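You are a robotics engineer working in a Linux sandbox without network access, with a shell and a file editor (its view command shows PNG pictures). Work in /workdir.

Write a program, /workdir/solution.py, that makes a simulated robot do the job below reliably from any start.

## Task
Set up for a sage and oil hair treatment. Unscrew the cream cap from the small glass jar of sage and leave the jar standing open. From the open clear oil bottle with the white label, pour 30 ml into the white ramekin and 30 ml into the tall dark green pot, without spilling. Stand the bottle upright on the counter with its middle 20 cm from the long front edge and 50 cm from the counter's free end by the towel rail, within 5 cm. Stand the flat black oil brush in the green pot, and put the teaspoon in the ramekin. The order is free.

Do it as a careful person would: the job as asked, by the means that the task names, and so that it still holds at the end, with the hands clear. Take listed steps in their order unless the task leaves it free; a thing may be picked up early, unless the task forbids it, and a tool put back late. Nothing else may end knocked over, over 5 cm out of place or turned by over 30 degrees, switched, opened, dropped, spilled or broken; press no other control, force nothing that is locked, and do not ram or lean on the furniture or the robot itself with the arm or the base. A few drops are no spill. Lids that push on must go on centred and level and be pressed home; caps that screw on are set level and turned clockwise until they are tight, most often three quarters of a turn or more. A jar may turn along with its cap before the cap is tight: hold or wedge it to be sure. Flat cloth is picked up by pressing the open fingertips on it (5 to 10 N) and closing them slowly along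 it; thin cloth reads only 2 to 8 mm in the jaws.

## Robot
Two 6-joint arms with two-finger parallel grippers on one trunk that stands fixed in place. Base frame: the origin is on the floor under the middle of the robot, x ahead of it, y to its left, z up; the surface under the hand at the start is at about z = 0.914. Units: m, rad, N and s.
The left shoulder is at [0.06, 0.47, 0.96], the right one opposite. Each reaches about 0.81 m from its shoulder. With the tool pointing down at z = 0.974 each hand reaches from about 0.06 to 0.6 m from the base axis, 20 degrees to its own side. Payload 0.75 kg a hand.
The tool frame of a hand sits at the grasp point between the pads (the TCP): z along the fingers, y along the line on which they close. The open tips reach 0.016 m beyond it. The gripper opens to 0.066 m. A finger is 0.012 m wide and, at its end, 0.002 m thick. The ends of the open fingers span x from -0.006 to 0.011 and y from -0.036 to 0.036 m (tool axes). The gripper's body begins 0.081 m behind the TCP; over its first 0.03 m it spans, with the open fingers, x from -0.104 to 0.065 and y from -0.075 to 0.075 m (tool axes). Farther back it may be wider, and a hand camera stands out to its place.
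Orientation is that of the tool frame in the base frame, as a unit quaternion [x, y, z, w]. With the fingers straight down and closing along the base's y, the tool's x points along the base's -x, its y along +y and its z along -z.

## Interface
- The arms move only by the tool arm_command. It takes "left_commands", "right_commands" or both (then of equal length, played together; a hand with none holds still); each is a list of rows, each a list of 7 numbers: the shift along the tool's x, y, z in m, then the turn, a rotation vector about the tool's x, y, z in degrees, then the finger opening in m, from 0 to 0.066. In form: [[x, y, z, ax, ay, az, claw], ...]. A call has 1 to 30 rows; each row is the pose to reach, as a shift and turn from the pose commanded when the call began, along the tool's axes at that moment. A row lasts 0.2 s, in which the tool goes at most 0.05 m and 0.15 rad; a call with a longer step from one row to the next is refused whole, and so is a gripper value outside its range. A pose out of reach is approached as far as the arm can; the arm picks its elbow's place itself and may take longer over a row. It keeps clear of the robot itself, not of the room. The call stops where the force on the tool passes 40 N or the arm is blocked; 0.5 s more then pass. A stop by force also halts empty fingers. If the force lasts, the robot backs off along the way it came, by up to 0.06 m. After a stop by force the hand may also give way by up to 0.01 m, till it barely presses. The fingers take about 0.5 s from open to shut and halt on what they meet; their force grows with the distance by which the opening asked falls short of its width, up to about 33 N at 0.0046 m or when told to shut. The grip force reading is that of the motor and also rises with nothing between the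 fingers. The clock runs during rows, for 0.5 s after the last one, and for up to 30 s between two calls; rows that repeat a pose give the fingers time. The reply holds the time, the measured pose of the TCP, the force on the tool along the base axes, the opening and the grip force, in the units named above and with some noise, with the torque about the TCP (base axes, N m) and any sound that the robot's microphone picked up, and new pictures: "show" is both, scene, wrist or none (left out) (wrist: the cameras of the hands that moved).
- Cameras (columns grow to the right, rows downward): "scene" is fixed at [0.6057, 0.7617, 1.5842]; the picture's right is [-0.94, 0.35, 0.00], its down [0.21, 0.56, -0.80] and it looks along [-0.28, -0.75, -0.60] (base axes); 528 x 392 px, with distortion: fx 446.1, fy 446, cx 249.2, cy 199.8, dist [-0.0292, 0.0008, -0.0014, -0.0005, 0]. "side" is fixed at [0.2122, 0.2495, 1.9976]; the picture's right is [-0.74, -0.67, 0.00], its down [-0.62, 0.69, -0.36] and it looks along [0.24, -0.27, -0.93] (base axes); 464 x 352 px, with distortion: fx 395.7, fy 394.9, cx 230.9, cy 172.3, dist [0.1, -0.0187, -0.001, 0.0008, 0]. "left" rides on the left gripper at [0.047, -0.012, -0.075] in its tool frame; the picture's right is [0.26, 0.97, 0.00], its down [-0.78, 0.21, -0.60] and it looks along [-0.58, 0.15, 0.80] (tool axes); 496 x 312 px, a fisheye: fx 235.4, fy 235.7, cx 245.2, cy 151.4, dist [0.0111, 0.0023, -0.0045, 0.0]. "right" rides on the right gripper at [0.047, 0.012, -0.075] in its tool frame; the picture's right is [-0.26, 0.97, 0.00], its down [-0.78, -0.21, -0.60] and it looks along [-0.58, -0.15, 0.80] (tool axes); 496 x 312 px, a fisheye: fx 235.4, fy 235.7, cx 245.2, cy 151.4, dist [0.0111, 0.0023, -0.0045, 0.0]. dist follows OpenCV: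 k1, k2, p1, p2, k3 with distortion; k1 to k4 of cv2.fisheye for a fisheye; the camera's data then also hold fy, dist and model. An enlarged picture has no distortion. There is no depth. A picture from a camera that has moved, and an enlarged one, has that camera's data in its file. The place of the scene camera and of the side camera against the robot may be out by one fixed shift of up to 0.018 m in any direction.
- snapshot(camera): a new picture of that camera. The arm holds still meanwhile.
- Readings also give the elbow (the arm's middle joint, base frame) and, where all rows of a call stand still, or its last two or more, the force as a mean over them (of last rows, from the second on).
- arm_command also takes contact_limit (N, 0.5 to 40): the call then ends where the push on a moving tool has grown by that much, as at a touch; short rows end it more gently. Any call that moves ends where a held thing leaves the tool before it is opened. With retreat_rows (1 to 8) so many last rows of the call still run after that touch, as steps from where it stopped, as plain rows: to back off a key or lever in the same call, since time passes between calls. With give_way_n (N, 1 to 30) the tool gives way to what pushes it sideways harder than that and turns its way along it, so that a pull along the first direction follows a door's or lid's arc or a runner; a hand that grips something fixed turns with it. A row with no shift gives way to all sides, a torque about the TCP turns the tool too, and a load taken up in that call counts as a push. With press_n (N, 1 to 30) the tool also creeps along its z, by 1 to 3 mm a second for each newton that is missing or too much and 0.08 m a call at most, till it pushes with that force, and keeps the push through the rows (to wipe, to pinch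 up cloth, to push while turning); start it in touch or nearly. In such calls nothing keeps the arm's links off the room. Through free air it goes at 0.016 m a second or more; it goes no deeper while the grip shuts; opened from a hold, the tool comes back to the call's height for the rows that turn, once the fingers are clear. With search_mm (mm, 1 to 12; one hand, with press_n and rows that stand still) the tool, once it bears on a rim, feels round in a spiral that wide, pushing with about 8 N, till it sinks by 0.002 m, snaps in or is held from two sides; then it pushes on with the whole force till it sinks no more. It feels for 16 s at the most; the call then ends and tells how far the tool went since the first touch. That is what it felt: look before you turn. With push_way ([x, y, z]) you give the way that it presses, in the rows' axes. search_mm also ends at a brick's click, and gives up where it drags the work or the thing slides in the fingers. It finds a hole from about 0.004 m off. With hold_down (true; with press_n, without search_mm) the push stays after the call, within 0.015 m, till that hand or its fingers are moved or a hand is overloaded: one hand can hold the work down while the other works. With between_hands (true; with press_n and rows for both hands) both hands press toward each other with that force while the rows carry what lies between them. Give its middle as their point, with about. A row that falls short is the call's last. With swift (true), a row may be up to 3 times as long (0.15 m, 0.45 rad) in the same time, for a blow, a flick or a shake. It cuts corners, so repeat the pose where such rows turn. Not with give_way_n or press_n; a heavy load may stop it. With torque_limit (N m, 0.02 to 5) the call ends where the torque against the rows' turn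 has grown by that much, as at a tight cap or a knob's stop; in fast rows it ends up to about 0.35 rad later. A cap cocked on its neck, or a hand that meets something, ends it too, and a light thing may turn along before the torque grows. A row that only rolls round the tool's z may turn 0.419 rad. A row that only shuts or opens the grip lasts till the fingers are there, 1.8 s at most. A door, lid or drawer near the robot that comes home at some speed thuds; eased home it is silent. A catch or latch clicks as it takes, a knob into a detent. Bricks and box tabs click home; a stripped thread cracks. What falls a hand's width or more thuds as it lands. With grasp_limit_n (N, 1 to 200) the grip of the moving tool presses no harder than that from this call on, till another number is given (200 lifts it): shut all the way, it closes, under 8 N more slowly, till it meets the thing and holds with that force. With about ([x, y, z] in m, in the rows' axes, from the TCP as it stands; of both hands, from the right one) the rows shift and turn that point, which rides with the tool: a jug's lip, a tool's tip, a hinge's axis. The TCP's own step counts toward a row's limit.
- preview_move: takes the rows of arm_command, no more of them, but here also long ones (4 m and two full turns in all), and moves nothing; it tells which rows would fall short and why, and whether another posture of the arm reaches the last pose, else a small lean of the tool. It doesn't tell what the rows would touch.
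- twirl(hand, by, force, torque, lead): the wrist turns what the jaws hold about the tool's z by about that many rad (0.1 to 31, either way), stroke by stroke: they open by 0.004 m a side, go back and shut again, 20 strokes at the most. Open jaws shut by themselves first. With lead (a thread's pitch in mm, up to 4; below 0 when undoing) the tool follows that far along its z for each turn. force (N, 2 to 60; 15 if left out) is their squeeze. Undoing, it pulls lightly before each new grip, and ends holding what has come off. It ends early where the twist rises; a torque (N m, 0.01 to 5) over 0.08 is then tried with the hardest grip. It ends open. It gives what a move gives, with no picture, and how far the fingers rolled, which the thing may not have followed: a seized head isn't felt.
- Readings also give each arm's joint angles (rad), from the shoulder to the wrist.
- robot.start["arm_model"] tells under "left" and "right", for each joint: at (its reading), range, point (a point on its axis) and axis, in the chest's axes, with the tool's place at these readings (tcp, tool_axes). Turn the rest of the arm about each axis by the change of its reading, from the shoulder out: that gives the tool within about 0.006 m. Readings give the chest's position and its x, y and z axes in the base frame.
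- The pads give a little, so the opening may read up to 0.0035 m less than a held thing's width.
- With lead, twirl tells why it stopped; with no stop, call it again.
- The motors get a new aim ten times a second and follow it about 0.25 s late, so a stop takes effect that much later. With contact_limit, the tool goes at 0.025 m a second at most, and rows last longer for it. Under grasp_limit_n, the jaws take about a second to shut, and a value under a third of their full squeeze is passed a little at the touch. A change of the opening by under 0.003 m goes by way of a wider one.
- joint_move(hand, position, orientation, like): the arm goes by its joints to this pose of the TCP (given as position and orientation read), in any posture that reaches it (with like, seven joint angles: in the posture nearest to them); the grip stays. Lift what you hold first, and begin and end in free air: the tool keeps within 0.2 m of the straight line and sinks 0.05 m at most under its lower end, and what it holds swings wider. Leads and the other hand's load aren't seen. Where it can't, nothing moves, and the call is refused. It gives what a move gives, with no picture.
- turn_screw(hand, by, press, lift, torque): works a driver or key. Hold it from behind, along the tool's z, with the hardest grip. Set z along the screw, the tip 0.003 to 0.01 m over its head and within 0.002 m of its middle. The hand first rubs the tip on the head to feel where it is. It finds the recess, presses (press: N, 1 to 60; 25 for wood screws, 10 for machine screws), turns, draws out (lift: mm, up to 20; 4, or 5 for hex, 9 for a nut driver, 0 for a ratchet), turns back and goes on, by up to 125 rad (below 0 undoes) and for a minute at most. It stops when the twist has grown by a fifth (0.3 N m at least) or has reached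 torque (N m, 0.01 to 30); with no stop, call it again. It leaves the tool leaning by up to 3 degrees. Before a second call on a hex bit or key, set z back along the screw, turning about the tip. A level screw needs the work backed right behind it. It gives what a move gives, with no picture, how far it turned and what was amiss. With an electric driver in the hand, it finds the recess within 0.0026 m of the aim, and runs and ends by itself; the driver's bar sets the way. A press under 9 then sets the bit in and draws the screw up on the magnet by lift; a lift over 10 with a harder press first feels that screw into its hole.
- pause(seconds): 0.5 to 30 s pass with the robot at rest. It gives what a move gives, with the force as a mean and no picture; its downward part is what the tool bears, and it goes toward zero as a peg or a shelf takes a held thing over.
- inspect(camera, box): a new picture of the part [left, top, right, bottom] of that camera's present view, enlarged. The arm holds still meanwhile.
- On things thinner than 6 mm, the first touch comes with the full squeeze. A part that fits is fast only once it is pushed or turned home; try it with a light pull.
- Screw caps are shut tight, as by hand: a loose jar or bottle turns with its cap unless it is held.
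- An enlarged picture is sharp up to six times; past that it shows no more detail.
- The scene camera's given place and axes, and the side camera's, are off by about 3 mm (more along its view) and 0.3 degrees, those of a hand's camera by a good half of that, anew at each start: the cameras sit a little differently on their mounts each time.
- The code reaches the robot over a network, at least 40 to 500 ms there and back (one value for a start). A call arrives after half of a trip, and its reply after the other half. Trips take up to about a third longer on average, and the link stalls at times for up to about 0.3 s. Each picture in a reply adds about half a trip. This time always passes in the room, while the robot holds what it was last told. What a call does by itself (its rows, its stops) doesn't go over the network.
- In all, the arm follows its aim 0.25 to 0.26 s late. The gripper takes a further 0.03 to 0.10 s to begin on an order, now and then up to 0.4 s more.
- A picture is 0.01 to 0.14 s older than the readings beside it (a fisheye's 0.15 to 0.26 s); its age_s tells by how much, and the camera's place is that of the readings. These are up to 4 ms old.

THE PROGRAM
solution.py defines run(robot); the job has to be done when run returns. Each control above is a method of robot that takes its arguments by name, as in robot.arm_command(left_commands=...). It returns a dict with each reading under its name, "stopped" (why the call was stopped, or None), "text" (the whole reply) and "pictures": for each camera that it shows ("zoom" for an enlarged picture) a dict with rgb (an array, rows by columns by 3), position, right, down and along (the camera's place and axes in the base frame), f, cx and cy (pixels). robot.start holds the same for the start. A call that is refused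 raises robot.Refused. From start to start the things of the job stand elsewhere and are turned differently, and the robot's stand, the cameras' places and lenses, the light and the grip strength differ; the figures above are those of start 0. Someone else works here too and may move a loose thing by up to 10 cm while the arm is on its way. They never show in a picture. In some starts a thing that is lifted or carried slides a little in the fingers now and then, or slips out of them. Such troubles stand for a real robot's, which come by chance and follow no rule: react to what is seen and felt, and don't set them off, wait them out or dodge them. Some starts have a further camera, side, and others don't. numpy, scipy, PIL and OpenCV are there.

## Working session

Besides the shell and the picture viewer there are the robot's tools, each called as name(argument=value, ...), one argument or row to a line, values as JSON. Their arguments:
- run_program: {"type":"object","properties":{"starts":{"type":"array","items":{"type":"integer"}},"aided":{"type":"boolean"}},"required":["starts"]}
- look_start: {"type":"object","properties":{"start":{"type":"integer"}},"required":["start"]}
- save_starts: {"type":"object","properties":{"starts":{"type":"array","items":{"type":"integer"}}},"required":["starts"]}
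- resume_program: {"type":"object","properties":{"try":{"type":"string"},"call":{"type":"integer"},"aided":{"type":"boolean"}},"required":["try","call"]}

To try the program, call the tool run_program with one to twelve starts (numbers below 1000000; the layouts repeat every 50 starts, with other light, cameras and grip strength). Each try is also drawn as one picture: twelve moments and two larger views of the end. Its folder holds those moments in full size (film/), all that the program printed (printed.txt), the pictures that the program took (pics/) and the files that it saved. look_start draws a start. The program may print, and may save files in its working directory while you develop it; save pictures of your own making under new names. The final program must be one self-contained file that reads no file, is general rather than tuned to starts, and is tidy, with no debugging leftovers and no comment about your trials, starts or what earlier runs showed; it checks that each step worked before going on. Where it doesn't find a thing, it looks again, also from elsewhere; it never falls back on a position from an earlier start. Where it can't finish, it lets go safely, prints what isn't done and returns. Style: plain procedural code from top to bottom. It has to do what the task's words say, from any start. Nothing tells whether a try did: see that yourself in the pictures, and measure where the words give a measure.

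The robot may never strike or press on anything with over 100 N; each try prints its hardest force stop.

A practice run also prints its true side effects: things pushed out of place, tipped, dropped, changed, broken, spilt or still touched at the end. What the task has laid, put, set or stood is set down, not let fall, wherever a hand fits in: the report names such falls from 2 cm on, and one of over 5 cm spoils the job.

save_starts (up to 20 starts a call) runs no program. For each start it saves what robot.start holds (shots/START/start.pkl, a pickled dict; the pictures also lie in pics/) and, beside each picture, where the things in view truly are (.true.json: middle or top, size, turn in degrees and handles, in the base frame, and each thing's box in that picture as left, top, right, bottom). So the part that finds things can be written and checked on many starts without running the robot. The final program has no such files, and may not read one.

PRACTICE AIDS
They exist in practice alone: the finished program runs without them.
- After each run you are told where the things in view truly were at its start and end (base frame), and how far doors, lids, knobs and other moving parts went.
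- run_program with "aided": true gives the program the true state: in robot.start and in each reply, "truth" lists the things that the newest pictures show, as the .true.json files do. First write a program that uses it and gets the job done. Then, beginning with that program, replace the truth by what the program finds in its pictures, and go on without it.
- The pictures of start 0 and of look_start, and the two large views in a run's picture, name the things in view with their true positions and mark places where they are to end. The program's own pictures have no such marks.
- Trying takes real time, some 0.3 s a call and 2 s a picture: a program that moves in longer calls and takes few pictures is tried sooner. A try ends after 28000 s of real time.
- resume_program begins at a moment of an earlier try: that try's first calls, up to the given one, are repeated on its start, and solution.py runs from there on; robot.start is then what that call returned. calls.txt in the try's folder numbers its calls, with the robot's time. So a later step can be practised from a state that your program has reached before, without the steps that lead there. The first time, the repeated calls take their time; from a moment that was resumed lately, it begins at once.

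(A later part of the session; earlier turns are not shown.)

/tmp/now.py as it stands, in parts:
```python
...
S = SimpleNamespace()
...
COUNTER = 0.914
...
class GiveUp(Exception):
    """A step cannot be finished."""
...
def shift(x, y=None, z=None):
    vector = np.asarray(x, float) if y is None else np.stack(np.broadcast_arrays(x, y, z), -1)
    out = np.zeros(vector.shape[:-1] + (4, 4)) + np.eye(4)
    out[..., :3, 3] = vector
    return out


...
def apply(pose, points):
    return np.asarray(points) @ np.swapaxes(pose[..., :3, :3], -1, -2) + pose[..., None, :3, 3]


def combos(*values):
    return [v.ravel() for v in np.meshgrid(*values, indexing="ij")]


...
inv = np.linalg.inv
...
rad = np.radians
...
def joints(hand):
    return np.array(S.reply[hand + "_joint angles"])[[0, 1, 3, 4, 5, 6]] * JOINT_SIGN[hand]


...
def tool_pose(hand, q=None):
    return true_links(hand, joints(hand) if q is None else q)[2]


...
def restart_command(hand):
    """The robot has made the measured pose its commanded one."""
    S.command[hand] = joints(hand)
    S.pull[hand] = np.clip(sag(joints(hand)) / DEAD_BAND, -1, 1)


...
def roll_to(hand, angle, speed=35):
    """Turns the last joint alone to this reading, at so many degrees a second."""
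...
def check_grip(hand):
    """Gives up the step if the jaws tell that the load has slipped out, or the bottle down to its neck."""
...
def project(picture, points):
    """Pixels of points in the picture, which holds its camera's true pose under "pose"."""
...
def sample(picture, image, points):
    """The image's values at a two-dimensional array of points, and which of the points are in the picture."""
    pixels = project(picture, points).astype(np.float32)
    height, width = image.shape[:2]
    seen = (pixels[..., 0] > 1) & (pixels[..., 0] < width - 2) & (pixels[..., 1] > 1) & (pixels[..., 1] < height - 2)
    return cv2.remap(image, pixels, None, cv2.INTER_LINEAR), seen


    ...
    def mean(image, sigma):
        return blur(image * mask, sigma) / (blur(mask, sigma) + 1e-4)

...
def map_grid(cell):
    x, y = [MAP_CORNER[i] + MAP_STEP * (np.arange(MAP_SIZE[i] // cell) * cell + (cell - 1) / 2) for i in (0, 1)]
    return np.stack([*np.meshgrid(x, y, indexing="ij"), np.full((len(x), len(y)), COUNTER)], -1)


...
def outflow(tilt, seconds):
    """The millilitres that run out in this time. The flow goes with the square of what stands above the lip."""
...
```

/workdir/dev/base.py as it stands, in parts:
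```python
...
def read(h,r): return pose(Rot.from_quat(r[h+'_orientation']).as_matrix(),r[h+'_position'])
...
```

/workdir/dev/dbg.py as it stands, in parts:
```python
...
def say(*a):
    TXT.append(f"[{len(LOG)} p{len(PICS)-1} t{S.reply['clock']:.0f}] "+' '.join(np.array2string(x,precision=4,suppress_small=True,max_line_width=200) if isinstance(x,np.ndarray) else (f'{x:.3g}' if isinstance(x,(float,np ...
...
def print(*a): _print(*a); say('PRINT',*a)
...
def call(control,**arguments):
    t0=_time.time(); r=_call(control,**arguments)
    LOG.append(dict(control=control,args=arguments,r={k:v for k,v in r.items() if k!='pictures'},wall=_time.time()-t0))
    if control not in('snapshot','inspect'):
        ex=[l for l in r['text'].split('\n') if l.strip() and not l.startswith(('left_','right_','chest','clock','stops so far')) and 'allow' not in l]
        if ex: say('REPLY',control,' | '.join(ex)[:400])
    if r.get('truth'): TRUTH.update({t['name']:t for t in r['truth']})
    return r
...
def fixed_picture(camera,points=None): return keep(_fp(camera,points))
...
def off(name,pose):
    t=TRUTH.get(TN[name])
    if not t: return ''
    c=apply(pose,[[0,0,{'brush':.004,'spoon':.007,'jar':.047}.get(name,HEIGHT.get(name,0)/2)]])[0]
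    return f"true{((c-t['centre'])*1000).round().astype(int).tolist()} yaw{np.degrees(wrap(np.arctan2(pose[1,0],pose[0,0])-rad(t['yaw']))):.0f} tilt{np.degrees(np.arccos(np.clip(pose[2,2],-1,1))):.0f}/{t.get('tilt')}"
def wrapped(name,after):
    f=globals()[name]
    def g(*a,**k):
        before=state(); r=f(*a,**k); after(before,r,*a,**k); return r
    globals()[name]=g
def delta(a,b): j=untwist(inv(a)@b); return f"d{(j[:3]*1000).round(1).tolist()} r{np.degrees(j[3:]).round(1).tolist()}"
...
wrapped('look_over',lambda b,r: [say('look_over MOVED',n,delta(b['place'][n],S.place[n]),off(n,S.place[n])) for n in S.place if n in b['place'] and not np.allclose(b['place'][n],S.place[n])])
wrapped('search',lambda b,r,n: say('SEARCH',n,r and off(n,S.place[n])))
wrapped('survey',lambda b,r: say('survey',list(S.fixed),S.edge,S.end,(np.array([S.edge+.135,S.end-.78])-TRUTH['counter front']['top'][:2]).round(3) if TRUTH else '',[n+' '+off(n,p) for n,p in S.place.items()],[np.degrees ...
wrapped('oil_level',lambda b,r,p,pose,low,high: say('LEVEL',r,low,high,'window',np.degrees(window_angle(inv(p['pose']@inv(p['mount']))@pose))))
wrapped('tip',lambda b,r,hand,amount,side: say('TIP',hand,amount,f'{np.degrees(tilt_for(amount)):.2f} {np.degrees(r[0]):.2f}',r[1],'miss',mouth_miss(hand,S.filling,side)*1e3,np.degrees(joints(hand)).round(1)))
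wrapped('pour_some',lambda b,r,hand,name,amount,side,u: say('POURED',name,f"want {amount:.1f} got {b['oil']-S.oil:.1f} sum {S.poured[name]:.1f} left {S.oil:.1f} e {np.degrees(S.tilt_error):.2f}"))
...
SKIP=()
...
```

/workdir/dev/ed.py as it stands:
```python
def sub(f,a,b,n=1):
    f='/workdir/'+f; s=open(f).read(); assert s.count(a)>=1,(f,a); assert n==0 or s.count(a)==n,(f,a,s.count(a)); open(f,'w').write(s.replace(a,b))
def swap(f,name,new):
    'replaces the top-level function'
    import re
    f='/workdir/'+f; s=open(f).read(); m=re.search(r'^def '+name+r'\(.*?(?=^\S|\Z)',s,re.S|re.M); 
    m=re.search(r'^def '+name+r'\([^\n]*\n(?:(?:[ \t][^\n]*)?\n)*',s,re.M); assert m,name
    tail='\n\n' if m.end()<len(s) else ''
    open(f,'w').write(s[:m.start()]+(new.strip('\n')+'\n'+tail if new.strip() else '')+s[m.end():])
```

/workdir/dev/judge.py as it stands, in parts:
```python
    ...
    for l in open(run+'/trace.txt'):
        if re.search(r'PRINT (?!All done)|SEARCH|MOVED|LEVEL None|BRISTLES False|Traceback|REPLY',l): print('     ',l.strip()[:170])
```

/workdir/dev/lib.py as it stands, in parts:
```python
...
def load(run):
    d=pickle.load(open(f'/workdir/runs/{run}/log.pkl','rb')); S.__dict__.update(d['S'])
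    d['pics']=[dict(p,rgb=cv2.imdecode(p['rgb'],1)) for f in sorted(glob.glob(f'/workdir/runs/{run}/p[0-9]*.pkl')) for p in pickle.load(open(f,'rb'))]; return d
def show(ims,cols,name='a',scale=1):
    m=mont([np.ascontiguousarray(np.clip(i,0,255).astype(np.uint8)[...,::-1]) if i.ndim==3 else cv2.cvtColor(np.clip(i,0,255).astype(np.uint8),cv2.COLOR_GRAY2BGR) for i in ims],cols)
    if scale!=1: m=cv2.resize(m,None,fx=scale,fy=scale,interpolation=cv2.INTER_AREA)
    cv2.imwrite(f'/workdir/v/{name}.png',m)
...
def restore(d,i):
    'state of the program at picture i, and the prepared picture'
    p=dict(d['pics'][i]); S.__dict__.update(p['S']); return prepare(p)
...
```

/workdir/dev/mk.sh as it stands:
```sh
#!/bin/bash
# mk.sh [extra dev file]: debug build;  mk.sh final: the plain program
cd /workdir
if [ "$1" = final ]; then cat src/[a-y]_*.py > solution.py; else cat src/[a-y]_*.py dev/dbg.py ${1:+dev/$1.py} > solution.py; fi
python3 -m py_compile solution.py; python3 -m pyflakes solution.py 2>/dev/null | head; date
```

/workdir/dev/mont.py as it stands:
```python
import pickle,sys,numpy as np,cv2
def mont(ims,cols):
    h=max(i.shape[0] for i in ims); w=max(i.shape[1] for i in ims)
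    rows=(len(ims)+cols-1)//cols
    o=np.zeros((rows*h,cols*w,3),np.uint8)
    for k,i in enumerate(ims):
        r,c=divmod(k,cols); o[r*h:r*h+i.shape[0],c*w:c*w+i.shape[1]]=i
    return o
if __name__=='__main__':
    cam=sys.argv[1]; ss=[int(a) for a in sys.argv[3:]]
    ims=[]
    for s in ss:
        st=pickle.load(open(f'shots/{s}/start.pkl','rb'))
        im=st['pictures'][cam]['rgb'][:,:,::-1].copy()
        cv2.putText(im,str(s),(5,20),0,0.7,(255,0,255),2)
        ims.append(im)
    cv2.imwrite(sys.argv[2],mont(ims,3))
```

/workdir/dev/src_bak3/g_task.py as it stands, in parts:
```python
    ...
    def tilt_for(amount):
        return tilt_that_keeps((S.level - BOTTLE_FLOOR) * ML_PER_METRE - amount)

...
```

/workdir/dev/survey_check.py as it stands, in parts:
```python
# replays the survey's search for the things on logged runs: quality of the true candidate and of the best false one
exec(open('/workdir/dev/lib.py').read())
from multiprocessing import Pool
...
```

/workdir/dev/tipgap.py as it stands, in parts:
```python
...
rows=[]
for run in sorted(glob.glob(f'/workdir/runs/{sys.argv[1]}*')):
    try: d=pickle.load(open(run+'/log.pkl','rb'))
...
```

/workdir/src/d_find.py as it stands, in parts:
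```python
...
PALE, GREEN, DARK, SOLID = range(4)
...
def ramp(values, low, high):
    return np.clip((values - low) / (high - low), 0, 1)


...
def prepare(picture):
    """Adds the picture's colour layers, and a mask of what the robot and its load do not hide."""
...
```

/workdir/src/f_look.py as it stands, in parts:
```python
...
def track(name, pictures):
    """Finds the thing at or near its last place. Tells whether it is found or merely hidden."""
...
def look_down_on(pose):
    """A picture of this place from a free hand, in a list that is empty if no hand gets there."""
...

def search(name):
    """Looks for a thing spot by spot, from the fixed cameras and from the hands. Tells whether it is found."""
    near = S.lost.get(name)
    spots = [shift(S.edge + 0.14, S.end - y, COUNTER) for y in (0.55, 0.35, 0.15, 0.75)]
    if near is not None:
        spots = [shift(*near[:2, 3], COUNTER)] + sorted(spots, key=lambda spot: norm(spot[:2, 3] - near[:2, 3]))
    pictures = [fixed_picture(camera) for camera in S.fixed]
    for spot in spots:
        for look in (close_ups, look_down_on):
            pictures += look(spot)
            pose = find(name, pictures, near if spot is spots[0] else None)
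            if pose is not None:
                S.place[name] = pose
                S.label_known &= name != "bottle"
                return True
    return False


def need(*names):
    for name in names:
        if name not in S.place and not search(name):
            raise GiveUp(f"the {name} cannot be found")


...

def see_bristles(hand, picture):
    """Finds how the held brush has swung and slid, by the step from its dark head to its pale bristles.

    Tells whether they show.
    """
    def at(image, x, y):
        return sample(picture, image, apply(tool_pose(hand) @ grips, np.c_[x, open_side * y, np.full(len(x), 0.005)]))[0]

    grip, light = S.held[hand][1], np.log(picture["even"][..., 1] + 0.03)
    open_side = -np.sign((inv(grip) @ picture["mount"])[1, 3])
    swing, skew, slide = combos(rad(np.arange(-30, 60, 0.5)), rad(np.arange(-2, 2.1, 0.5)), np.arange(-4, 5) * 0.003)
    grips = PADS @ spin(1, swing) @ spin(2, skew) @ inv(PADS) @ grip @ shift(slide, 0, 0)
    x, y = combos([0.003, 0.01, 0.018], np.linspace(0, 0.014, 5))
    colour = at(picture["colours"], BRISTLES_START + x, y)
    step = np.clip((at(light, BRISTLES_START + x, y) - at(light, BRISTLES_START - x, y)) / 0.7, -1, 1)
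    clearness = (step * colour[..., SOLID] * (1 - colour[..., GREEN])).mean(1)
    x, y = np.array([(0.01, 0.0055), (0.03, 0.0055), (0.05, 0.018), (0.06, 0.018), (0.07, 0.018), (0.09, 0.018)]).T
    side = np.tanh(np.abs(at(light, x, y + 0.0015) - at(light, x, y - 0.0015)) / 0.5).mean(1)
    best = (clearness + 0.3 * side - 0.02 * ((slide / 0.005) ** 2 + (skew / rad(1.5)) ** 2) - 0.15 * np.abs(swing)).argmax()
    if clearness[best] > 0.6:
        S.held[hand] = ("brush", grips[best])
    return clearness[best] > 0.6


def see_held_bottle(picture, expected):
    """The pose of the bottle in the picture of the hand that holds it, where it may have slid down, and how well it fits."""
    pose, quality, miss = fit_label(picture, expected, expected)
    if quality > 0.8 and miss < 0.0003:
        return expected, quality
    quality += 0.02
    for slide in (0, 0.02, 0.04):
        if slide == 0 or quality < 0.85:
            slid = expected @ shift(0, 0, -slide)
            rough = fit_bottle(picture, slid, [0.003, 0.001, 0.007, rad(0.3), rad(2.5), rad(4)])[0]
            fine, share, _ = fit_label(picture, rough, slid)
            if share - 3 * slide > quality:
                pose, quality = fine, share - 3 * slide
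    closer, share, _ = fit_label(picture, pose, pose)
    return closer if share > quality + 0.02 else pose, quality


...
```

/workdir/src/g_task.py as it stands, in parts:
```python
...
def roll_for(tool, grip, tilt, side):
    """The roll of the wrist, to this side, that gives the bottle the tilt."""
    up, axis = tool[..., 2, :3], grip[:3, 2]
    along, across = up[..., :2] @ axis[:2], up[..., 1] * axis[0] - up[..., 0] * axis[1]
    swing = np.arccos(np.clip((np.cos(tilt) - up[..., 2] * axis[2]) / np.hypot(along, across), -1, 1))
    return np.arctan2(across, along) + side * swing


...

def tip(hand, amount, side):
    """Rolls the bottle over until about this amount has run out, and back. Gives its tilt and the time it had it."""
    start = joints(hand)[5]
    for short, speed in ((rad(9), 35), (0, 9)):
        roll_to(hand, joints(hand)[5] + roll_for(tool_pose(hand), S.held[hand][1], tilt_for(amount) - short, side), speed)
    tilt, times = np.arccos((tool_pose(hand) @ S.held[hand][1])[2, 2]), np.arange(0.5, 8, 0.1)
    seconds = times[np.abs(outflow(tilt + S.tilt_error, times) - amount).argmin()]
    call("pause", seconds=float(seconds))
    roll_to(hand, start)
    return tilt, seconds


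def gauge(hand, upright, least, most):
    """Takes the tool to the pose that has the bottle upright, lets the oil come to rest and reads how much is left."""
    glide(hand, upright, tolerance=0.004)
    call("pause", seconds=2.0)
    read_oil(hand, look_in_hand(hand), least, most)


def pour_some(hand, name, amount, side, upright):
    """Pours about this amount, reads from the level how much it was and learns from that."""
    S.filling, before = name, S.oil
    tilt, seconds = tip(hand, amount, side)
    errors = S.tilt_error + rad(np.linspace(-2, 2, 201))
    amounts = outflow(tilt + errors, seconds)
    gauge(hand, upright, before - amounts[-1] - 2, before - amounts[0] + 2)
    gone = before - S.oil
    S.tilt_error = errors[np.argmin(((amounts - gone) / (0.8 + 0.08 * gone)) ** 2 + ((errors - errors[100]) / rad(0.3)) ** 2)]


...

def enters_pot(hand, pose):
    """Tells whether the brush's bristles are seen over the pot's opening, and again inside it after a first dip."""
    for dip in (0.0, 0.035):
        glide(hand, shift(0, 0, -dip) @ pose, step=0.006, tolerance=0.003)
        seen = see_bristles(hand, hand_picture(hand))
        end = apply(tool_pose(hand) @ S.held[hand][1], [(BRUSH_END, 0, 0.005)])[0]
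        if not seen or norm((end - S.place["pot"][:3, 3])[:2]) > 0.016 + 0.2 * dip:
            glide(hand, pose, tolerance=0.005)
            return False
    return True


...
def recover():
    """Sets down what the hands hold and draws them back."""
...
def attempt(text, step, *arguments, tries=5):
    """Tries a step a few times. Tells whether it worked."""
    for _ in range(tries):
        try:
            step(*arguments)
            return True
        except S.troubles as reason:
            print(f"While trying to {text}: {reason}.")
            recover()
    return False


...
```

View /workdir/v/a.png

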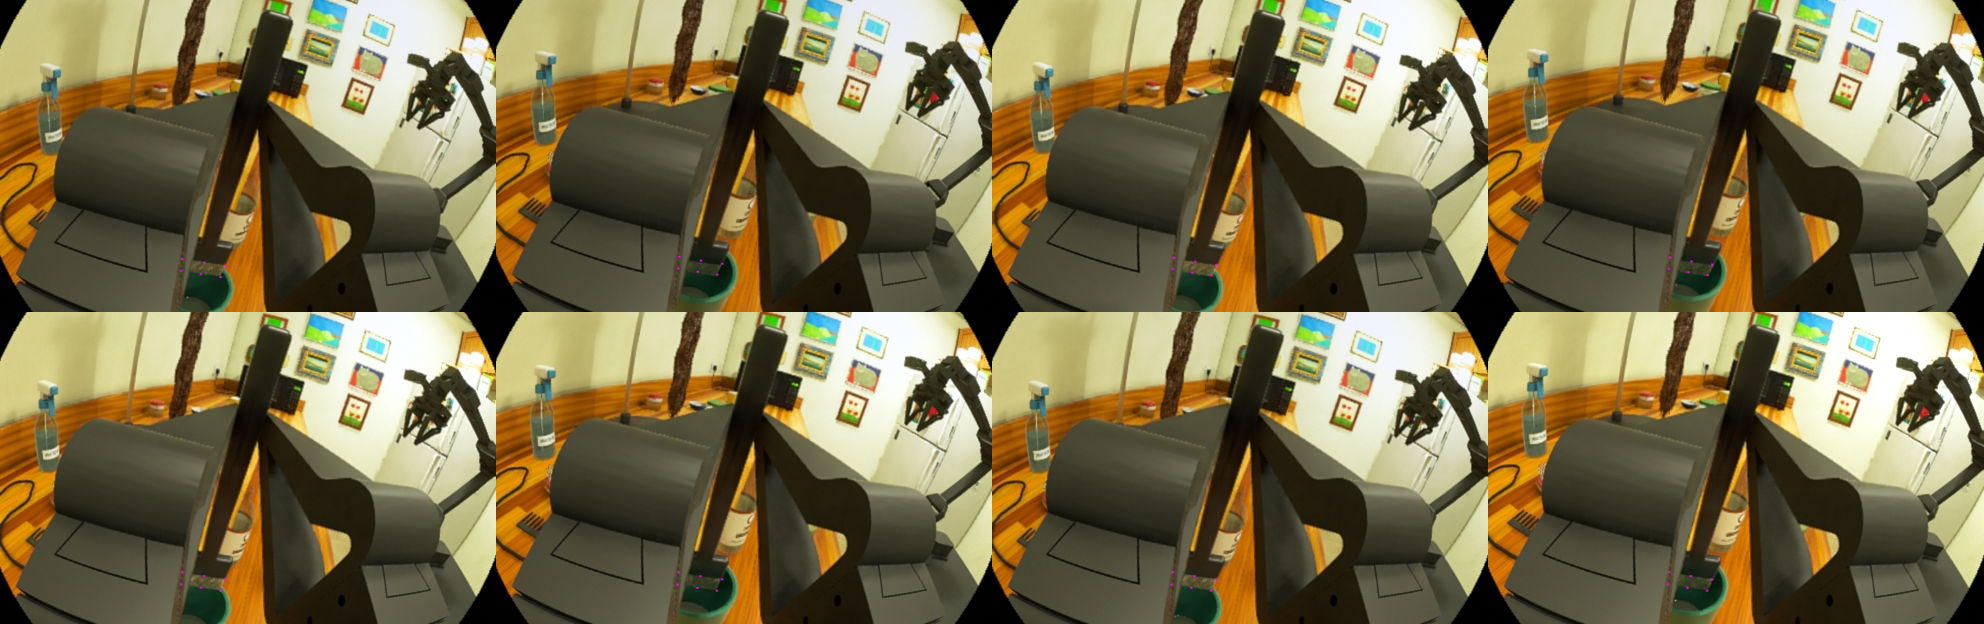

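```bash
cd /workdir; cat > dev/dips.py <<'E'
exec(open('/workdir/dev/lib.py').read())
import inspect
src=open('/workdir/src/f_look.py').read()
f=src[src.index('def see_bristles'):src.index('def see_held_bottle')].replace('def see_bristles','def sb').replace('return clearness[best] > 0.6','return clearness[best],np.degrees(swing[best]),slide[best],clearness[np.abs(swing-swing[best])>rad(7)].max(),clearness[np.abs(swing)<rad(2.1)].max()')
exec(f)
for run in sorted(glob.glob(f'/workdir/runs/{sys.argv[1]}*')):
    try: d=load(run[14:])
    except Exception as e: continue
    out=[]
    for i,p in enumerate(d['pics']):
        if p['why'][0]=='enters_pot':
            q=restore(d,i); h=p['camera']
            z=apply(tool_pose(h)@S.held[h][1],[(.1,0,.005)])[0][2]-COUNTER
            r=sb(h,q)
            if z<.1: out.append('%.2f(%.0f,%.0f o%.2f)'%(r[0],r[1],r[2]*1e3,r[3]))
    print(run[14:],' '.join(out))
E
python3 dev/dips.py '02[2-5]'
```

```text
022_start354 1.00(0,0 o0.32)
022_start355 1.00(0,0 o0.43)
022_start357 1.00(0,0 o0.47)
022_start358 1.00(-0,0 o0.23)
022_start359 0.93(1,3 o0.42)
022_start366 0.99(-1,0 o0.43)
022_start367 1.00(0,0 o0.58)
023_start368 1.00(0,0 o0.53)
023_start369 1.00(0,0 o0.44)
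023_start370 0.98(0,0 o0.49)
023_start371 1.00(0,0 o0.44)
023_start372 0.99(0,0 o0.41)
023_start373 0.96(0,0 o0.33)
023_start374 1.00(-0,-3 o0.38)
024_start375 1.00(-0,0 o0.42)
024_start376 0.99(-0,0 o0.40)
024_start377 0.99(0,0 o0.41)
024_start378 1.00(0,0 o0.56)
024_start383 1.00(1,0 o0.43)
024_start389 0.97(0,0 o0.46)
024_start393 0.88(0,0 o0.34)
024_start398 0.89(0,3 o0.27)
025_start405 0.99(0,0 o0.52)
025_start411 0.56(-0,0 o0.54) 0.59(0,3 o0.56) 0.58(0,3 o0.54) 0.57(0,0 o0.46) 0.52(0,0 o0.47) 0.61(-0,-3 o0.52)
025_start422 1.00(0,0 o0.52)
025_start432 0.94(0,0 o0.42)
025_start437 1.00(-1,0 o0.44)
025_start443 0.91(1,3 o0.42)
025_start448 0.97(-0,0 o0.53)
025_start449 0.98(0,0 o0.35)
```

```bash
cd /workdir; cat > /tmp/b.py <<'E'
exec(open('/workdir/dev/lib.py').read())
ims=[]
for run,idx in (('025_start411',(152,153,192)),('024_start393',None),('025_start443',None),('025_start405',None)):
    d=load(run)
    idx=idx or [i for i,p in enumerate(d['pics']) if p['why'][0]=='enters_pot'][-1:]
    for i in idx:
        q=restore(d,i); h=q['camera']; pose=tool_pose(h)@S.held[h][1]
        grip=S.held[h][1]; os_=-np.sign((inv(grip) @ q["mount"])[1, 3])
        x,y=combos([0.003, 0.01, 0.018], np.linspace(0, 0.014, 5))
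        P=lambda x: apply(pose,np.c_[x,os_*y,0*x+.005])[None]
        e=sample(q,q['even'],P(.075+x))[0][0]; hd=sample(q,q['even'],P(.075-x))[0][0]; c=sample(q,q['colours'],P(.075+x))[0][0]
        print(run,i,'bristle',e.mean(0).round(2),'head',hd.mean(0).round(2),'green',c[:,GREEN].mean().round(2),'solid',c[:,SOLID].mean().round(2),'step',np.clip((np.log(e[:,1]+.03)-np.log(hd[:,1]+.03))/.7,-1,1).round(1))
        u=project(q,apply(pose,[(.075,0,.005)]))[0].astype(int); u=np.clip(u,50,[446,262])
        ims.append(cv2.resize(q['rgb'][u[1]-50:u[1]+50,u[0]-50:u[0]+50],None,fx=3,fy=3,interpolation=cv2.INTER_CUBIC))
show(ims,6)
E
python3 /tmp/b.py
```

```text
025_start411 152 bristle [0.51 0.47 0.27] head [0.26 0.23 0.13] green 0.0 solid 1.0 step [0.8 0.8 0.9 0.8 0.8 1.  1.  1.  0.9 1.  1.  1.  0.9 0.8 0.8]
025_start411 153 bristle [0.27 0.3  0.18] head [0.14 0.18 0.11] green 0.39 solid 1.0 step [0.5 0.5 0.4 0.4 0.6 0.8 0.9 0.7 0.7 0.8 0.7 0.7 0.6 0.5 0.5]
025_start411 192 bristle [0.3  0.33 0.2 ] head [0.15 0.19 0.12] green 0.28 solid 1.0 step [0.7 0.7 0.8 0.8 1.  0.8 0.8 0.7 0.7 0.6 0.6 0.6 0.6 0.5 0.5]
024_start393 145 bristle [0.41 0.4  0.23] head [0.2  0.19 0.1 ] green 0.0 solid 1.0 step [0.7 0.8 1.  1.  1.  0.8 0.9 0.8 1.  1.  0.6 0.9 0.7 1.  1. ]
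025_start443 106 bristle [0.37 0.37 0.21] head [0.19 0.17 0.09] green 0.01 solid 1.0 step [1.  1.  0.6 0.9 1.  0.9 1.  1.  0.7 1.  0.7 0.9 1.  1.  0.9]
025_start405 163 bristle [0.7  0.69 0.46] head [0.3  0.28 0.18] green 0.0 solid 1.0 step [1. 1. 1. 1. 1. 1. 1. 1. 1. 1. 1. 1. 1. 1. 1.]
```

View /workdir/v/a.png

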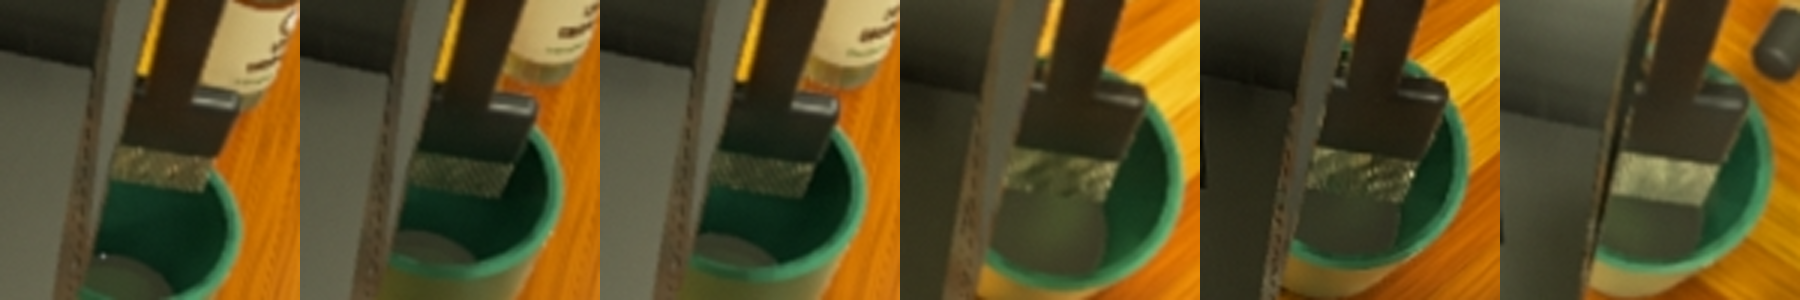

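```bash
cd /workdir; cat > /tmp/e.py <<'E'
exec(open('/workdir/dev/ed.py').read())
sub('src/f_look.py','''(step * colour[..., SOLID] * (1 - colour[..., GREEN])).mean(1)''','''(step * colour[..., SOLID] * ramp(colour[..., GREEN], 1, 0.5)).mean(1)''')
sub('src/f_look.py','''    if clearness[best] > 0.6:
        S.held[hand] = ("brush", grips[best])
    return clearness[best] > 0.6
''','''    seen = clearness[best] > (0.5 if abs(swing[best]) < rad(2) else 0.6)
    if seen:
        S.held[hand] = ("brush", grips[best])
    return seen
''')
sub('src/f_look.py','''def search(name):
    """Looks for a thing spot by spot, from the fixed cameras and from the hands. Tells whether it is found."""
    near = S.lost.get(name)
    spots = [shift(S.edge + 0.14, S.end - y, COUNTER) for y in (0.55, 0.35, 0.15, 0.75)]
''','''def counter_spots():
    return [shift(S.edge + 0.14, S.end - y, COUNTER) for y in (0.55, 0.35, 0.15, 0.75)]


def search(name):
    """Looks for a thing spot by spot, from the fixed cameras and from the hands. Tells whether it is found."""
    near, spots = S.lost.get(name), counter_spots()
''')
sub('src/f_look.py','''def need(*names):
    for name in names:
        if name not in S.place and not search(name):
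            raise GiveUp(f"the {name} cannot be found")
''','''def need(name):
    if name not in S.place and not search(name):
        raise GiveUp(f"the {name} cannot be found")


def look_again():
    """Measures the places of all things on the counter anew, from above as well."""
    pictures = [picture for spot in counter_spots() for picture in look_down_on(spot)]
    pictures += [fixed_picture(camera) for camera in S.fixed]
    for name in sorted(set(S.place) - S.stowed):
        if not track(name, pictures):
            S.lost[name] = S.place.pop(name)
            if not search(name):
                S.place[name] = S.lost[name]
''')
sub('src/g_task.py','''    """Tries a step a few times. Tells whether it worked."""
    for _ in range(tries):
        try:
            step(*arguments)
''','''    """Tries a step a few times, with a fresh look at everything if it keeps failing. Tells whether it worked."""
    for failures in range(tries):
        try:
            if failures in (2, 4) and S.place:
                look_again()
            step(*arguments)
''')
swap('src/g_task.py','tip','''def tip(hand, amount, side):
    """Rolls the bottle over until about this amount has run out, and back. Gives its tilt and the time it had it.

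    If the jaws tell that the bottle shifts on the way, it goes back at once, and the time is none.
    """
    start, gap = joints(hand)[5], S.reply[hand + "_finger_gap"]
    for short, speed in ((rad(9), 35), (0, 9)):
        roll_to(hand, joints(hand)[5] + roll_for(tool_pose(hand), S.held[hand][1], tilt_for(amount) - short, side), speed)
        if abs(S.reply[hand + "_finger_gap"] - gap) > 0.00035:
            roll_to(hand, start)
            return None, None
    tilt, times = np.arccos((tool_pose(hand) @ S.held[hand][1])[2, 2]), np.arange(0.5, 8, 0.1)
    seconds = times[np.abs(outflow(tilt + S.tilt_error, times) - amount).argmin()]
    call("pause", seconds=float(seconds))
    roll_to(hand, start)
    return tilt, seconds
''')
sub('src/g_task.py','''    tilt, seconds = tip(hand, amount, side)
    errors''','''    tilt, seconds = tip(hand, amount, side)
    if tilt is None:
        gauge(hand, upright, before - amount - 8, before + 3)
        return
    errors''')
sub('src/g_task.py','it goes back at once, and the time is none.','it goes back at once and gives neither.')
sub('dev/dbg.py','''f'{np.degrees(tilt_for(amount)):.2f} {np.degrees(r[0]):.2f}',r[1]''','''f'{np.degrees(tilt_for(amount)):.2f} {np.degrees(r[0] or 0):.2f}',r[1] or 'SHIFTED' ''')
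sub('dev/dbg.py',"wrapped('search',","wrapped('look_again',lambda b,r: say('LOOK AGAIN MOVED',[n+' '+delta(b['place'][n],S.place[n])+off(n,S.place[n]) for n in S.place if n not in S.stowed]))\nwrapped('search',")
sub('dev/judge.py',"LEVEL None|","LEVEL None|SHIFTED|")
sub('dev/dips.py',"'return clearness[best] > 0.6'","'return seen'")
E
python3 /tmp/e.py; grep -n "need(" src/*.py; grep -n "look_over\|check_place" dev/plan.py | cut -c1-200; python3 dev/dips.py '02[45]'
```

```text
src/f_look.py:149:def need(name):
src/g_task.py:196:        need(name)
src/g_task.py:308:    need(name)
src/g_task.py:408:    need(vessel)
src/g_task.py:475:    need("jar")
src/g_task.py:496:        need("open jar")
src/g_task.py:510:        need("open jar")
46:def look_over(): pass
56:def check_place(n,p=()): pass
024_start375 1.00(-0,0 o0.42)
024_start376 0.99(-0,0 o0.40)
024_start377 0.99(0,0 o0.45)
024_start378 1.00(0,0 o0.58)
024_start383 1.00(1,0 o0.43)
024_start389 0.97(0,0 o0.49)
024_start393 0.88(0,0 o0.35)
024_start398 1.00(-0,0 o0.29)
025_start405 0.99(0,0 o0.56)
025_start411 0.76(-0,0 o0.60) 0.66(0,0 o0.59) 0.65(0,3 o0.57) 0.71(0,0 o0.50) 0.70(0,0 o0.49) 0.74(-0,-3 o0.59)
025_start422 1.00(0,0 o0.54)
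025_start432 0.94(0,0 o0.43)
025_start437 1.00(-1,0 o0.47)
025_start443 0.91(1,3 o0.47)
025_start448 0.97(-0,0 o0.53)
025_start449 0.98(0,0 o0.40)
```

```bash
cd /workdir; cat > dev/resume.py <<'E'
RESUME=('025_start448',None,281); SKIP=('into the','unscrew','jar back','brush','bottle')
def survey():
    run,i,ck=RESUME; d=pickle.load(open(f'/workdir/runs/{run}/log.pkl','rb'))
    if i is None: vars(S).update({k:v for k,v in d['ckpt'][ck].items() if k!='text'})
    else:
        p=pickle.load(open(f'/workdir/runs/{run}/p{i//25:02d}.pkl','rb'))[i%25]
        vars(S).update({k:v for k,v in p['S'].items() if k!='reply'}); TRUTH.update(p['truth'])
    S.fixed={c:prepare(dict(q)) for c,q in d['S']['fixed'].items()}
    S.map={c:(*v,map_grid(c)) for c,v in d['map'].items()}; S.sightings=d['ckpt'][ck]['sightings']
    if S.reply.get('stopped'): restart_command('right')
    try: check_grip('right')
    except GiveUp as e: print(e); recover()
def NO_SIDE(robot): return False
E
bash dev/mk.sh resume; sed -n 279,284p runs/025_start448/calls.txt | cut -c1-150
```

```text
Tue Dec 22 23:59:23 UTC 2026
279 486.0 s arm_command
280 492.1 s arm_command
281 492.5 s inspect
282 497.1 s snapshot
283 501.7 s snapshot
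284 506.3 s snapshot
```

resume_program(
  try="025_start448",
  call=281,
  aided=true,
)

```text
start 448: the program ran to its end; ended at 654 s after 91 calls; force stops 1, the hardest at 40 N; side effects: none; picture: runs/026_start448/film.png
truly, at the start (base frame, m): sage jar middle [0.495, -0.253, 0.961], turned -52.0 degrees; coconut oil bottle middle [0.549, -0.045, 0.984], turned -61.0 degrees; oil dish middle [0.57, 0.05, 0.937], turned 180.0 degrees; brush pot middle [0.541, 0.168, 0.964], turned 62.0 degrees; counter front top [0.485, -0.4, 0.914], turned -180.0 degrees; oil brush middle [0.398, 0.244, 0.918], turned 62.0 degrees; teaspoon middle [0.426, -0.006, 0.921], turned 79.0 degrees; spice jar lid middle [0.495, -0.253, 1.005], turned -52.0 degrees
truly, at the end (base frame, m): sage jar middle [0.495, -0.253, 0.961], turned -52.0 degrees; coconut oil bottle middle [0.549, -0.119, 0.984], turned -61.0 degrees; oil dish middle [0.57, 0.05, 0.937], turned 180.0 degrees; brush pot middle [0.541, 0.168, 0.964], turned 62.0 degrees; counter front top [0.485, -0.4, 0.914], turned -180.0 degrees; oil brush middle [0.398, 0.244, 0.918], turned 62.0 degrees; teaspoon middle [0.54, 0.041, 0.956], turned 19.0 degrees; spice jar lid middle [0.495, -0.253, 1.005], turned -52.0 degrees
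truly, parts that move: pink clip lever turns from 0 (shut) to 34 (open) degrees: -0 at the start, -0 to -0 on the way, -0 at the end; black clip lever turns from 0 (shut) to 34 (open) degrees: -0 at the start, -0 to -0 on the way, -0 at the end; teal clip lever turns from 0 (shut) to 34 (open) degrees: -0 at the start, -0 to -0 on the way, -0 at the end; brown claw clip wing turns from 0 (shut) to 58 (open) degrees: -0 at the start, -0 to -0 on the way, -0 at the end; top end chest drawer slides from 0 (shut) to 455 (open) mm: 0 at the start, 0 to 0 on the way, 0 at the end; curling iron clamp turns from 0 (shut) to 24 (open) degrees: -0 at the start, -0 to -0 on the way, -0 at the end; second end chest drawer slides from 0 (shut) to 455 (open) mm: 0 at the start, 0 to 0 on the way, 0 at the end
While trying to put the teaspoon in the ramekin: the right hand has no room or reach.
While trying to put the teaspoon in the ramekin: the right hand has no room or reach.
Poured, by the level in the bottle: 30.7 ml into the ramekin, 29.2 ml into the pot.
Not done: pour 30 ml into the ramekin; pour 30 ml into the pot; stand the bottle at its place; unscrew the jar's cap; put the jar back; stand the brush in the pot.
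```

```bash
cd /workdir; grep -E "=====|MOVED|PRINT|REPLY|LEAN|SEARCH" runs/026_start448/trace.txt | cut -c1-900 | head -20
```

```text
[0 p-1 t492] ===== survey the counter
[0 p-1 t492] ===== pour 30 ml into the ramekin
[0 p-1 t492] ===== pour 30 ml into the pot
[0 p-1 t492] ===== stand the bottle at its place
[0 p-1 t492] ===== put the teaspoon in the ramekin
[1 p0 t492] PRINT While trying to put the teaspoon in the ramekin: the right hand has no room or reach.
[2 p1 t492] PRINT While trying to put the teaspoon in the ramekin: the right hand has no room or reach.
[15 p6 t532] LOOK AGAIN MOVED ['pot d[-0.2, -1.6, 0.0] r[0.0, 0.0, 0.0]true[5, -1, 0] yaw-62 tilt0/0', 'ramekin d[-0.8, -2.0, 0.0] r[0.0, 0.0, 0.0]true[5, -2, 0] yaw-180 tilt0/0', 'jar d[-0.3, -0.0, 0.0] r[0.0, 0.0, 0.0]true[3, -5, 0] yaw52 tilt0/0', 'brush d[-1.0, -0.1, 0.0] r[0.0, 0.0, -0.2]true[4, 1, 0] yaw-0 tilt0/0', 'spoon d[27.2, 12.0, 0.0] r[0.0, 0.0, -41.0]true[3, -1, 0] yaw-0 tilt0/0', 'bottle d[2.5, -2.9, 0.0] r[0.0, 0.0, -0.0]true[3, -4, 0] yaw1 tilt0/0']
[35 p11 t568] REPLY arm_command stopped in row 5 (right hand): the force on the tool passed its limit at 40 N (the readings are from after the stop); the commanded pose is now the measured one
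[90 p23 t653] LEAN spoon 0.899 1
[90 p23 t653] ===== unscrew the jar's cap
[90 p23 t653] ===== put the jar back
[90 p23 t653] ===== stand the brush in the pot
[90 p23 t653] ===== pour 30 ml into the ramekin
[90 p23 t653] ===== pour 30 ml into the pot
[90 p23 t653] ===== stand the bottle at its place
[90 p23 t653] ===== put the teaspoon in the ramekin
[91 p24 t653] LEAN spoon 0.9 1
[91 p24 t653] ===== unscrew the jar's cap
[91 p24 t653] ===== put the jar back
```

```bash
cd /workdir; grep -n -B14 -A8 "REPLY" runs/026_start448/trace.txt | cut -c1-200; echo; grep -n -B6 -A4 "REPLY" runs/025_start437/trace.txt | cut -c1-200; python3 - <<'E'
import pickle,numpy as np
d=pickle.load(open('/workdir/runs/026_start448/log.pkl','rb'))
for i in range(28,38):
    l=d['log'][i]; r=l['r']
    if 'right_position' in r: print(i,l['control'],[ (k,len(v)) for k,v in l['args'].items() if 'commands' in k],r['right_position'],r['right_contact_force'],np.degrees(r['right_joint angles']).round(),r['right_finger_gap'])
E
```

```text
16-[15 p6 t532]    fit ramekin [2, 3, 4] 0.896 1 d[-0.8, -2.0, 0.0] r[0.0, 0.0, 0.0]
17-[15 p6 t532]    fit spoon [2, 3, 4] 0.316 1 d[6.9, -13.4, 0.0] r[0.0, 0.0, -0.0]
18-[15 p6 t532]    fit spoon [2, 3, 4] 0.843 1 d[2.0, 1.3, 0.0] r[0.0, 0.0, -0.3]
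19-[15 p6 t532]    fit spoon [2, 3, 4] 0.533 1 d[-0.2, 0.1, 0.0] r[0.0, 0.0, -2.6]
20-[15 p6 t532] LOOK AGAIN MOVED ['pot d[-0.2, -1.6, 0.0] r[0.0, 0.0, 0.0]true[5, -1, 0] yaw-62 tilt0/0', 'ramekin d[-0.8, -2.0, 0.0] r[0.0, 0.0, 0.0]true[5, -2, 0] yaw-180 tilt0/0', 'jar d[-0.3, -0.0
21-[19 p7 t544]   reg right 0.69 176 [-0.1  1.8  2.3] [-0.7 -0.4  0.8]
22-[19 p8 t544] look_at spoon right d[-3.1, 1.1, 0.0] r[0.0, 0.0, 0.8] true[1, -3, 0] yaw0 tilt0/0
23-[19 p8 t544] reach right [[43, 38, 49, 13, 73, -32], [45, 46, 41, 12, 73, -30]]
24-[25 p8 t551]   reg right 0.53 123 [-9.4 -6.6 -6.8] [-0.6  1.5 -0.9]
25-[25 p9 t551] look_at spoon right d[7.3, 0.1, 0.0] r[0.0, 0.0, -0.4] true[3, 4, 0] yaw0 tilt0/0
26-[31 p9 t559] fingers right 0 0.0069 z 0.0196 F [13.1 10.5 13.4]
27-[33 p9 t562]   reg right 0.4 149 [-4.2  7.8  9.8] [1.  0.8 0.9]
28-[33 p10 t562]    fit spoon [10] 0.909 0.167 d[-5.3, 0.5, -0.7] r[0.1, -3.0, -0.1]
29-[33 p10 t562] in_hand right spoon d[-5.3, 0.5, -0.7] r[0.1, -3.0, -0.1] gap 0.0069 true[3, -2, -1] yaw-0 tilt3/2
30:[35 p11 t568] REPLY arm_command stopped in row 5 (right hand): the force on the tool passed its limit at 40 N (the readings are from after the stop); the commanded pose is now the measured one
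31-[36 p11 t568]   reg right 0.81 150 [-0.3  1.2  5.2] [-0.4  0.   0.2]
32-[36 p12 t568]    fit spoon [12] 0.915 0.194 d[-0.0, -0.6, -0.3] r[-0.1, -0.6, 0.3]
33-[36 p12 t568] in_hand right spoon d[-0.0, -0.6, -0.3] r[-0.1, -0.6, 0.3] gap 0.0069 true[5, -1, 0] yaw-1 tilt4/2
34-[39 p13 t574]   reg right 0.92 409 [ 0.7 -1.3  0.6] [-0.1  0.  -0.1]
35-[39 p14 t574]    fit spoon [14] 0.76 0.208 d[-3.3, 0.1, -2.4] r[0.3, 5.1, -0.8]
36-[39 p14 t574] in_hand right spoon d[-3.3, 0.1, -2.4] r[0.3, 5.1, -0.8] gap 0.0068 true[5, -3, -2] yaw-2 tilt5/8
37-[40 p15 t574] reach right [[62, 39, 54, -23, 76, 66], [62, 39, 58, -24, 71, 69]]
38-[54 p15 t592] fingers right 0.03 0.0288 z 0.0207 F [-3.  -1.7 10.1]

217-[273 p94 t479]  glide left True [-1.   0.7  0.1]
218-[274 p94 t481]  glide right True [-0.3 -0.5 -0.2]
219-[275 p94 t482] fingers left 0.066 0.0662 z 0.0387 F [ 0.9 -4.7 -4.2]
220-[282 p96 t500]   reg right 0.45 189 [ 23.2 -47.4 -10.7] [-23.7  -3.1  -1.3]
221-[282 p97 t500] in_hand right cap d[0.0, 0.0, 0.0] r[0.0, 0.0, 0.0] gap 0.0439 true[7, 1, -1] yaw-70 tilt0/0
222-[284 p99 t500] reach right [[46, 3, 105, -1, 73, -152], [46, 5, 109, -1, 68, -152]]
223:[293 p99 t512] REPLY arm_command stopped in row 1 (right hand): the force on the tool passed its limit at 40 N (the readings are from after the stop); the commanded pose is now the measured one
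224-[294 p99 t513] fingers right 0.066 0.0661 z 0.0178 F [-3.9 -5.1 -0.9]
225-[299 p101 t524]    fit cap [100, 101] 0.901 1 d[-0.0, -0.0, 0.0] r[0.0, 0.0, 0.0]
226-[299 p101 t524] check_place cap d[-0.0, -0.0, 0.0] r[0.0, 0.0, -0.0] true[7, 1, 0] yaw-70 tilt0/0
227-[299 p101 t524] ===== put the jar back
28 arm_command [('right_commands', 1)] [0.4783, 0.0055, 0.9322] [3.4, 3.2, 8.2] [ 45.  48.   0.  42.  13.  70. -30.] 0.0302
29 arm_command [('right_commands', 1)] [0.4787, 0.0056, 0.932] [15.9, 14.5, 16.7] [ 45.  48.   0.  42.  13.  69. -30.] 0.0297
30 arm_command [('right_commands', 2)] [0.4811, 0.005, 0.932] [13.1, 10.5, 13.4] [ 45.  48.   0.  43.  13.  69. -30.] 0.0069
31 arm_command [('right_commands', 8)] [0.4792, 0.0049, 0.9579] [-23.8, -24.1, -7.5] [ 45.  49.   0.  36.  12.  75. -29.] 0.0069
34 arm_command [('right_commands', 21)] [0.4633, 0.0202, 0.9636] [-22.0, -24.4, -7.8] [ 48.  48.   0.  37.  10.  74. -21.] 0.0069
37 arm_command [('right_commands', 18)] [0.3995, 0.0017, 0.969] [-13.2, -26.0, -6.4] [ 60.  41.   0.  48. -18.  81.  64.] 0.0068
```

```bash
cd /workdir; bash dev/mk.sh final; grep -n -i -E "truth|pickle|open\(|start [0-9]|debug" solution.py | head; wc -l solution.py; head -30 solution.py
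```

```text
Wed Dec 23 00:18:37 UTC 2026
2056 solution.py
"""Sets up a sage and oil hair treatment with two arms."""
from types import SimpleNamespace

import cv2
import numpy as np
from scipy.optimize import least_squares
from scipy.sparse.csgraph import dijkstra
from scipy.spatial.transform import Rotation

S = SimpleNamespace()
HANDS = ("right", "left")
OTHER = {"right": "left", "left": "right"}
VESSELS = ("ramekin", "pot")
COUNTER = 0.914
OPEN = 0.066
UP = np.array([0.0, 0.0, 1.0])


class GiveUp(Exception):
    """A step cannot be finished."""


# ---------------------------------------------------------------- geometry

def spin(axis, angle):
    """Poses that turn by the given angles about the x (0), y (1) or z (2) axis."""
    angle = np.asarray(angle, float)
    out = np.zeros(angle.shape + (4, 4))
    i, j = (axis + 1) % 3, (axis + 2) % 3
    out[..., axis, axis] = out[..., 3, 3] = 1
```

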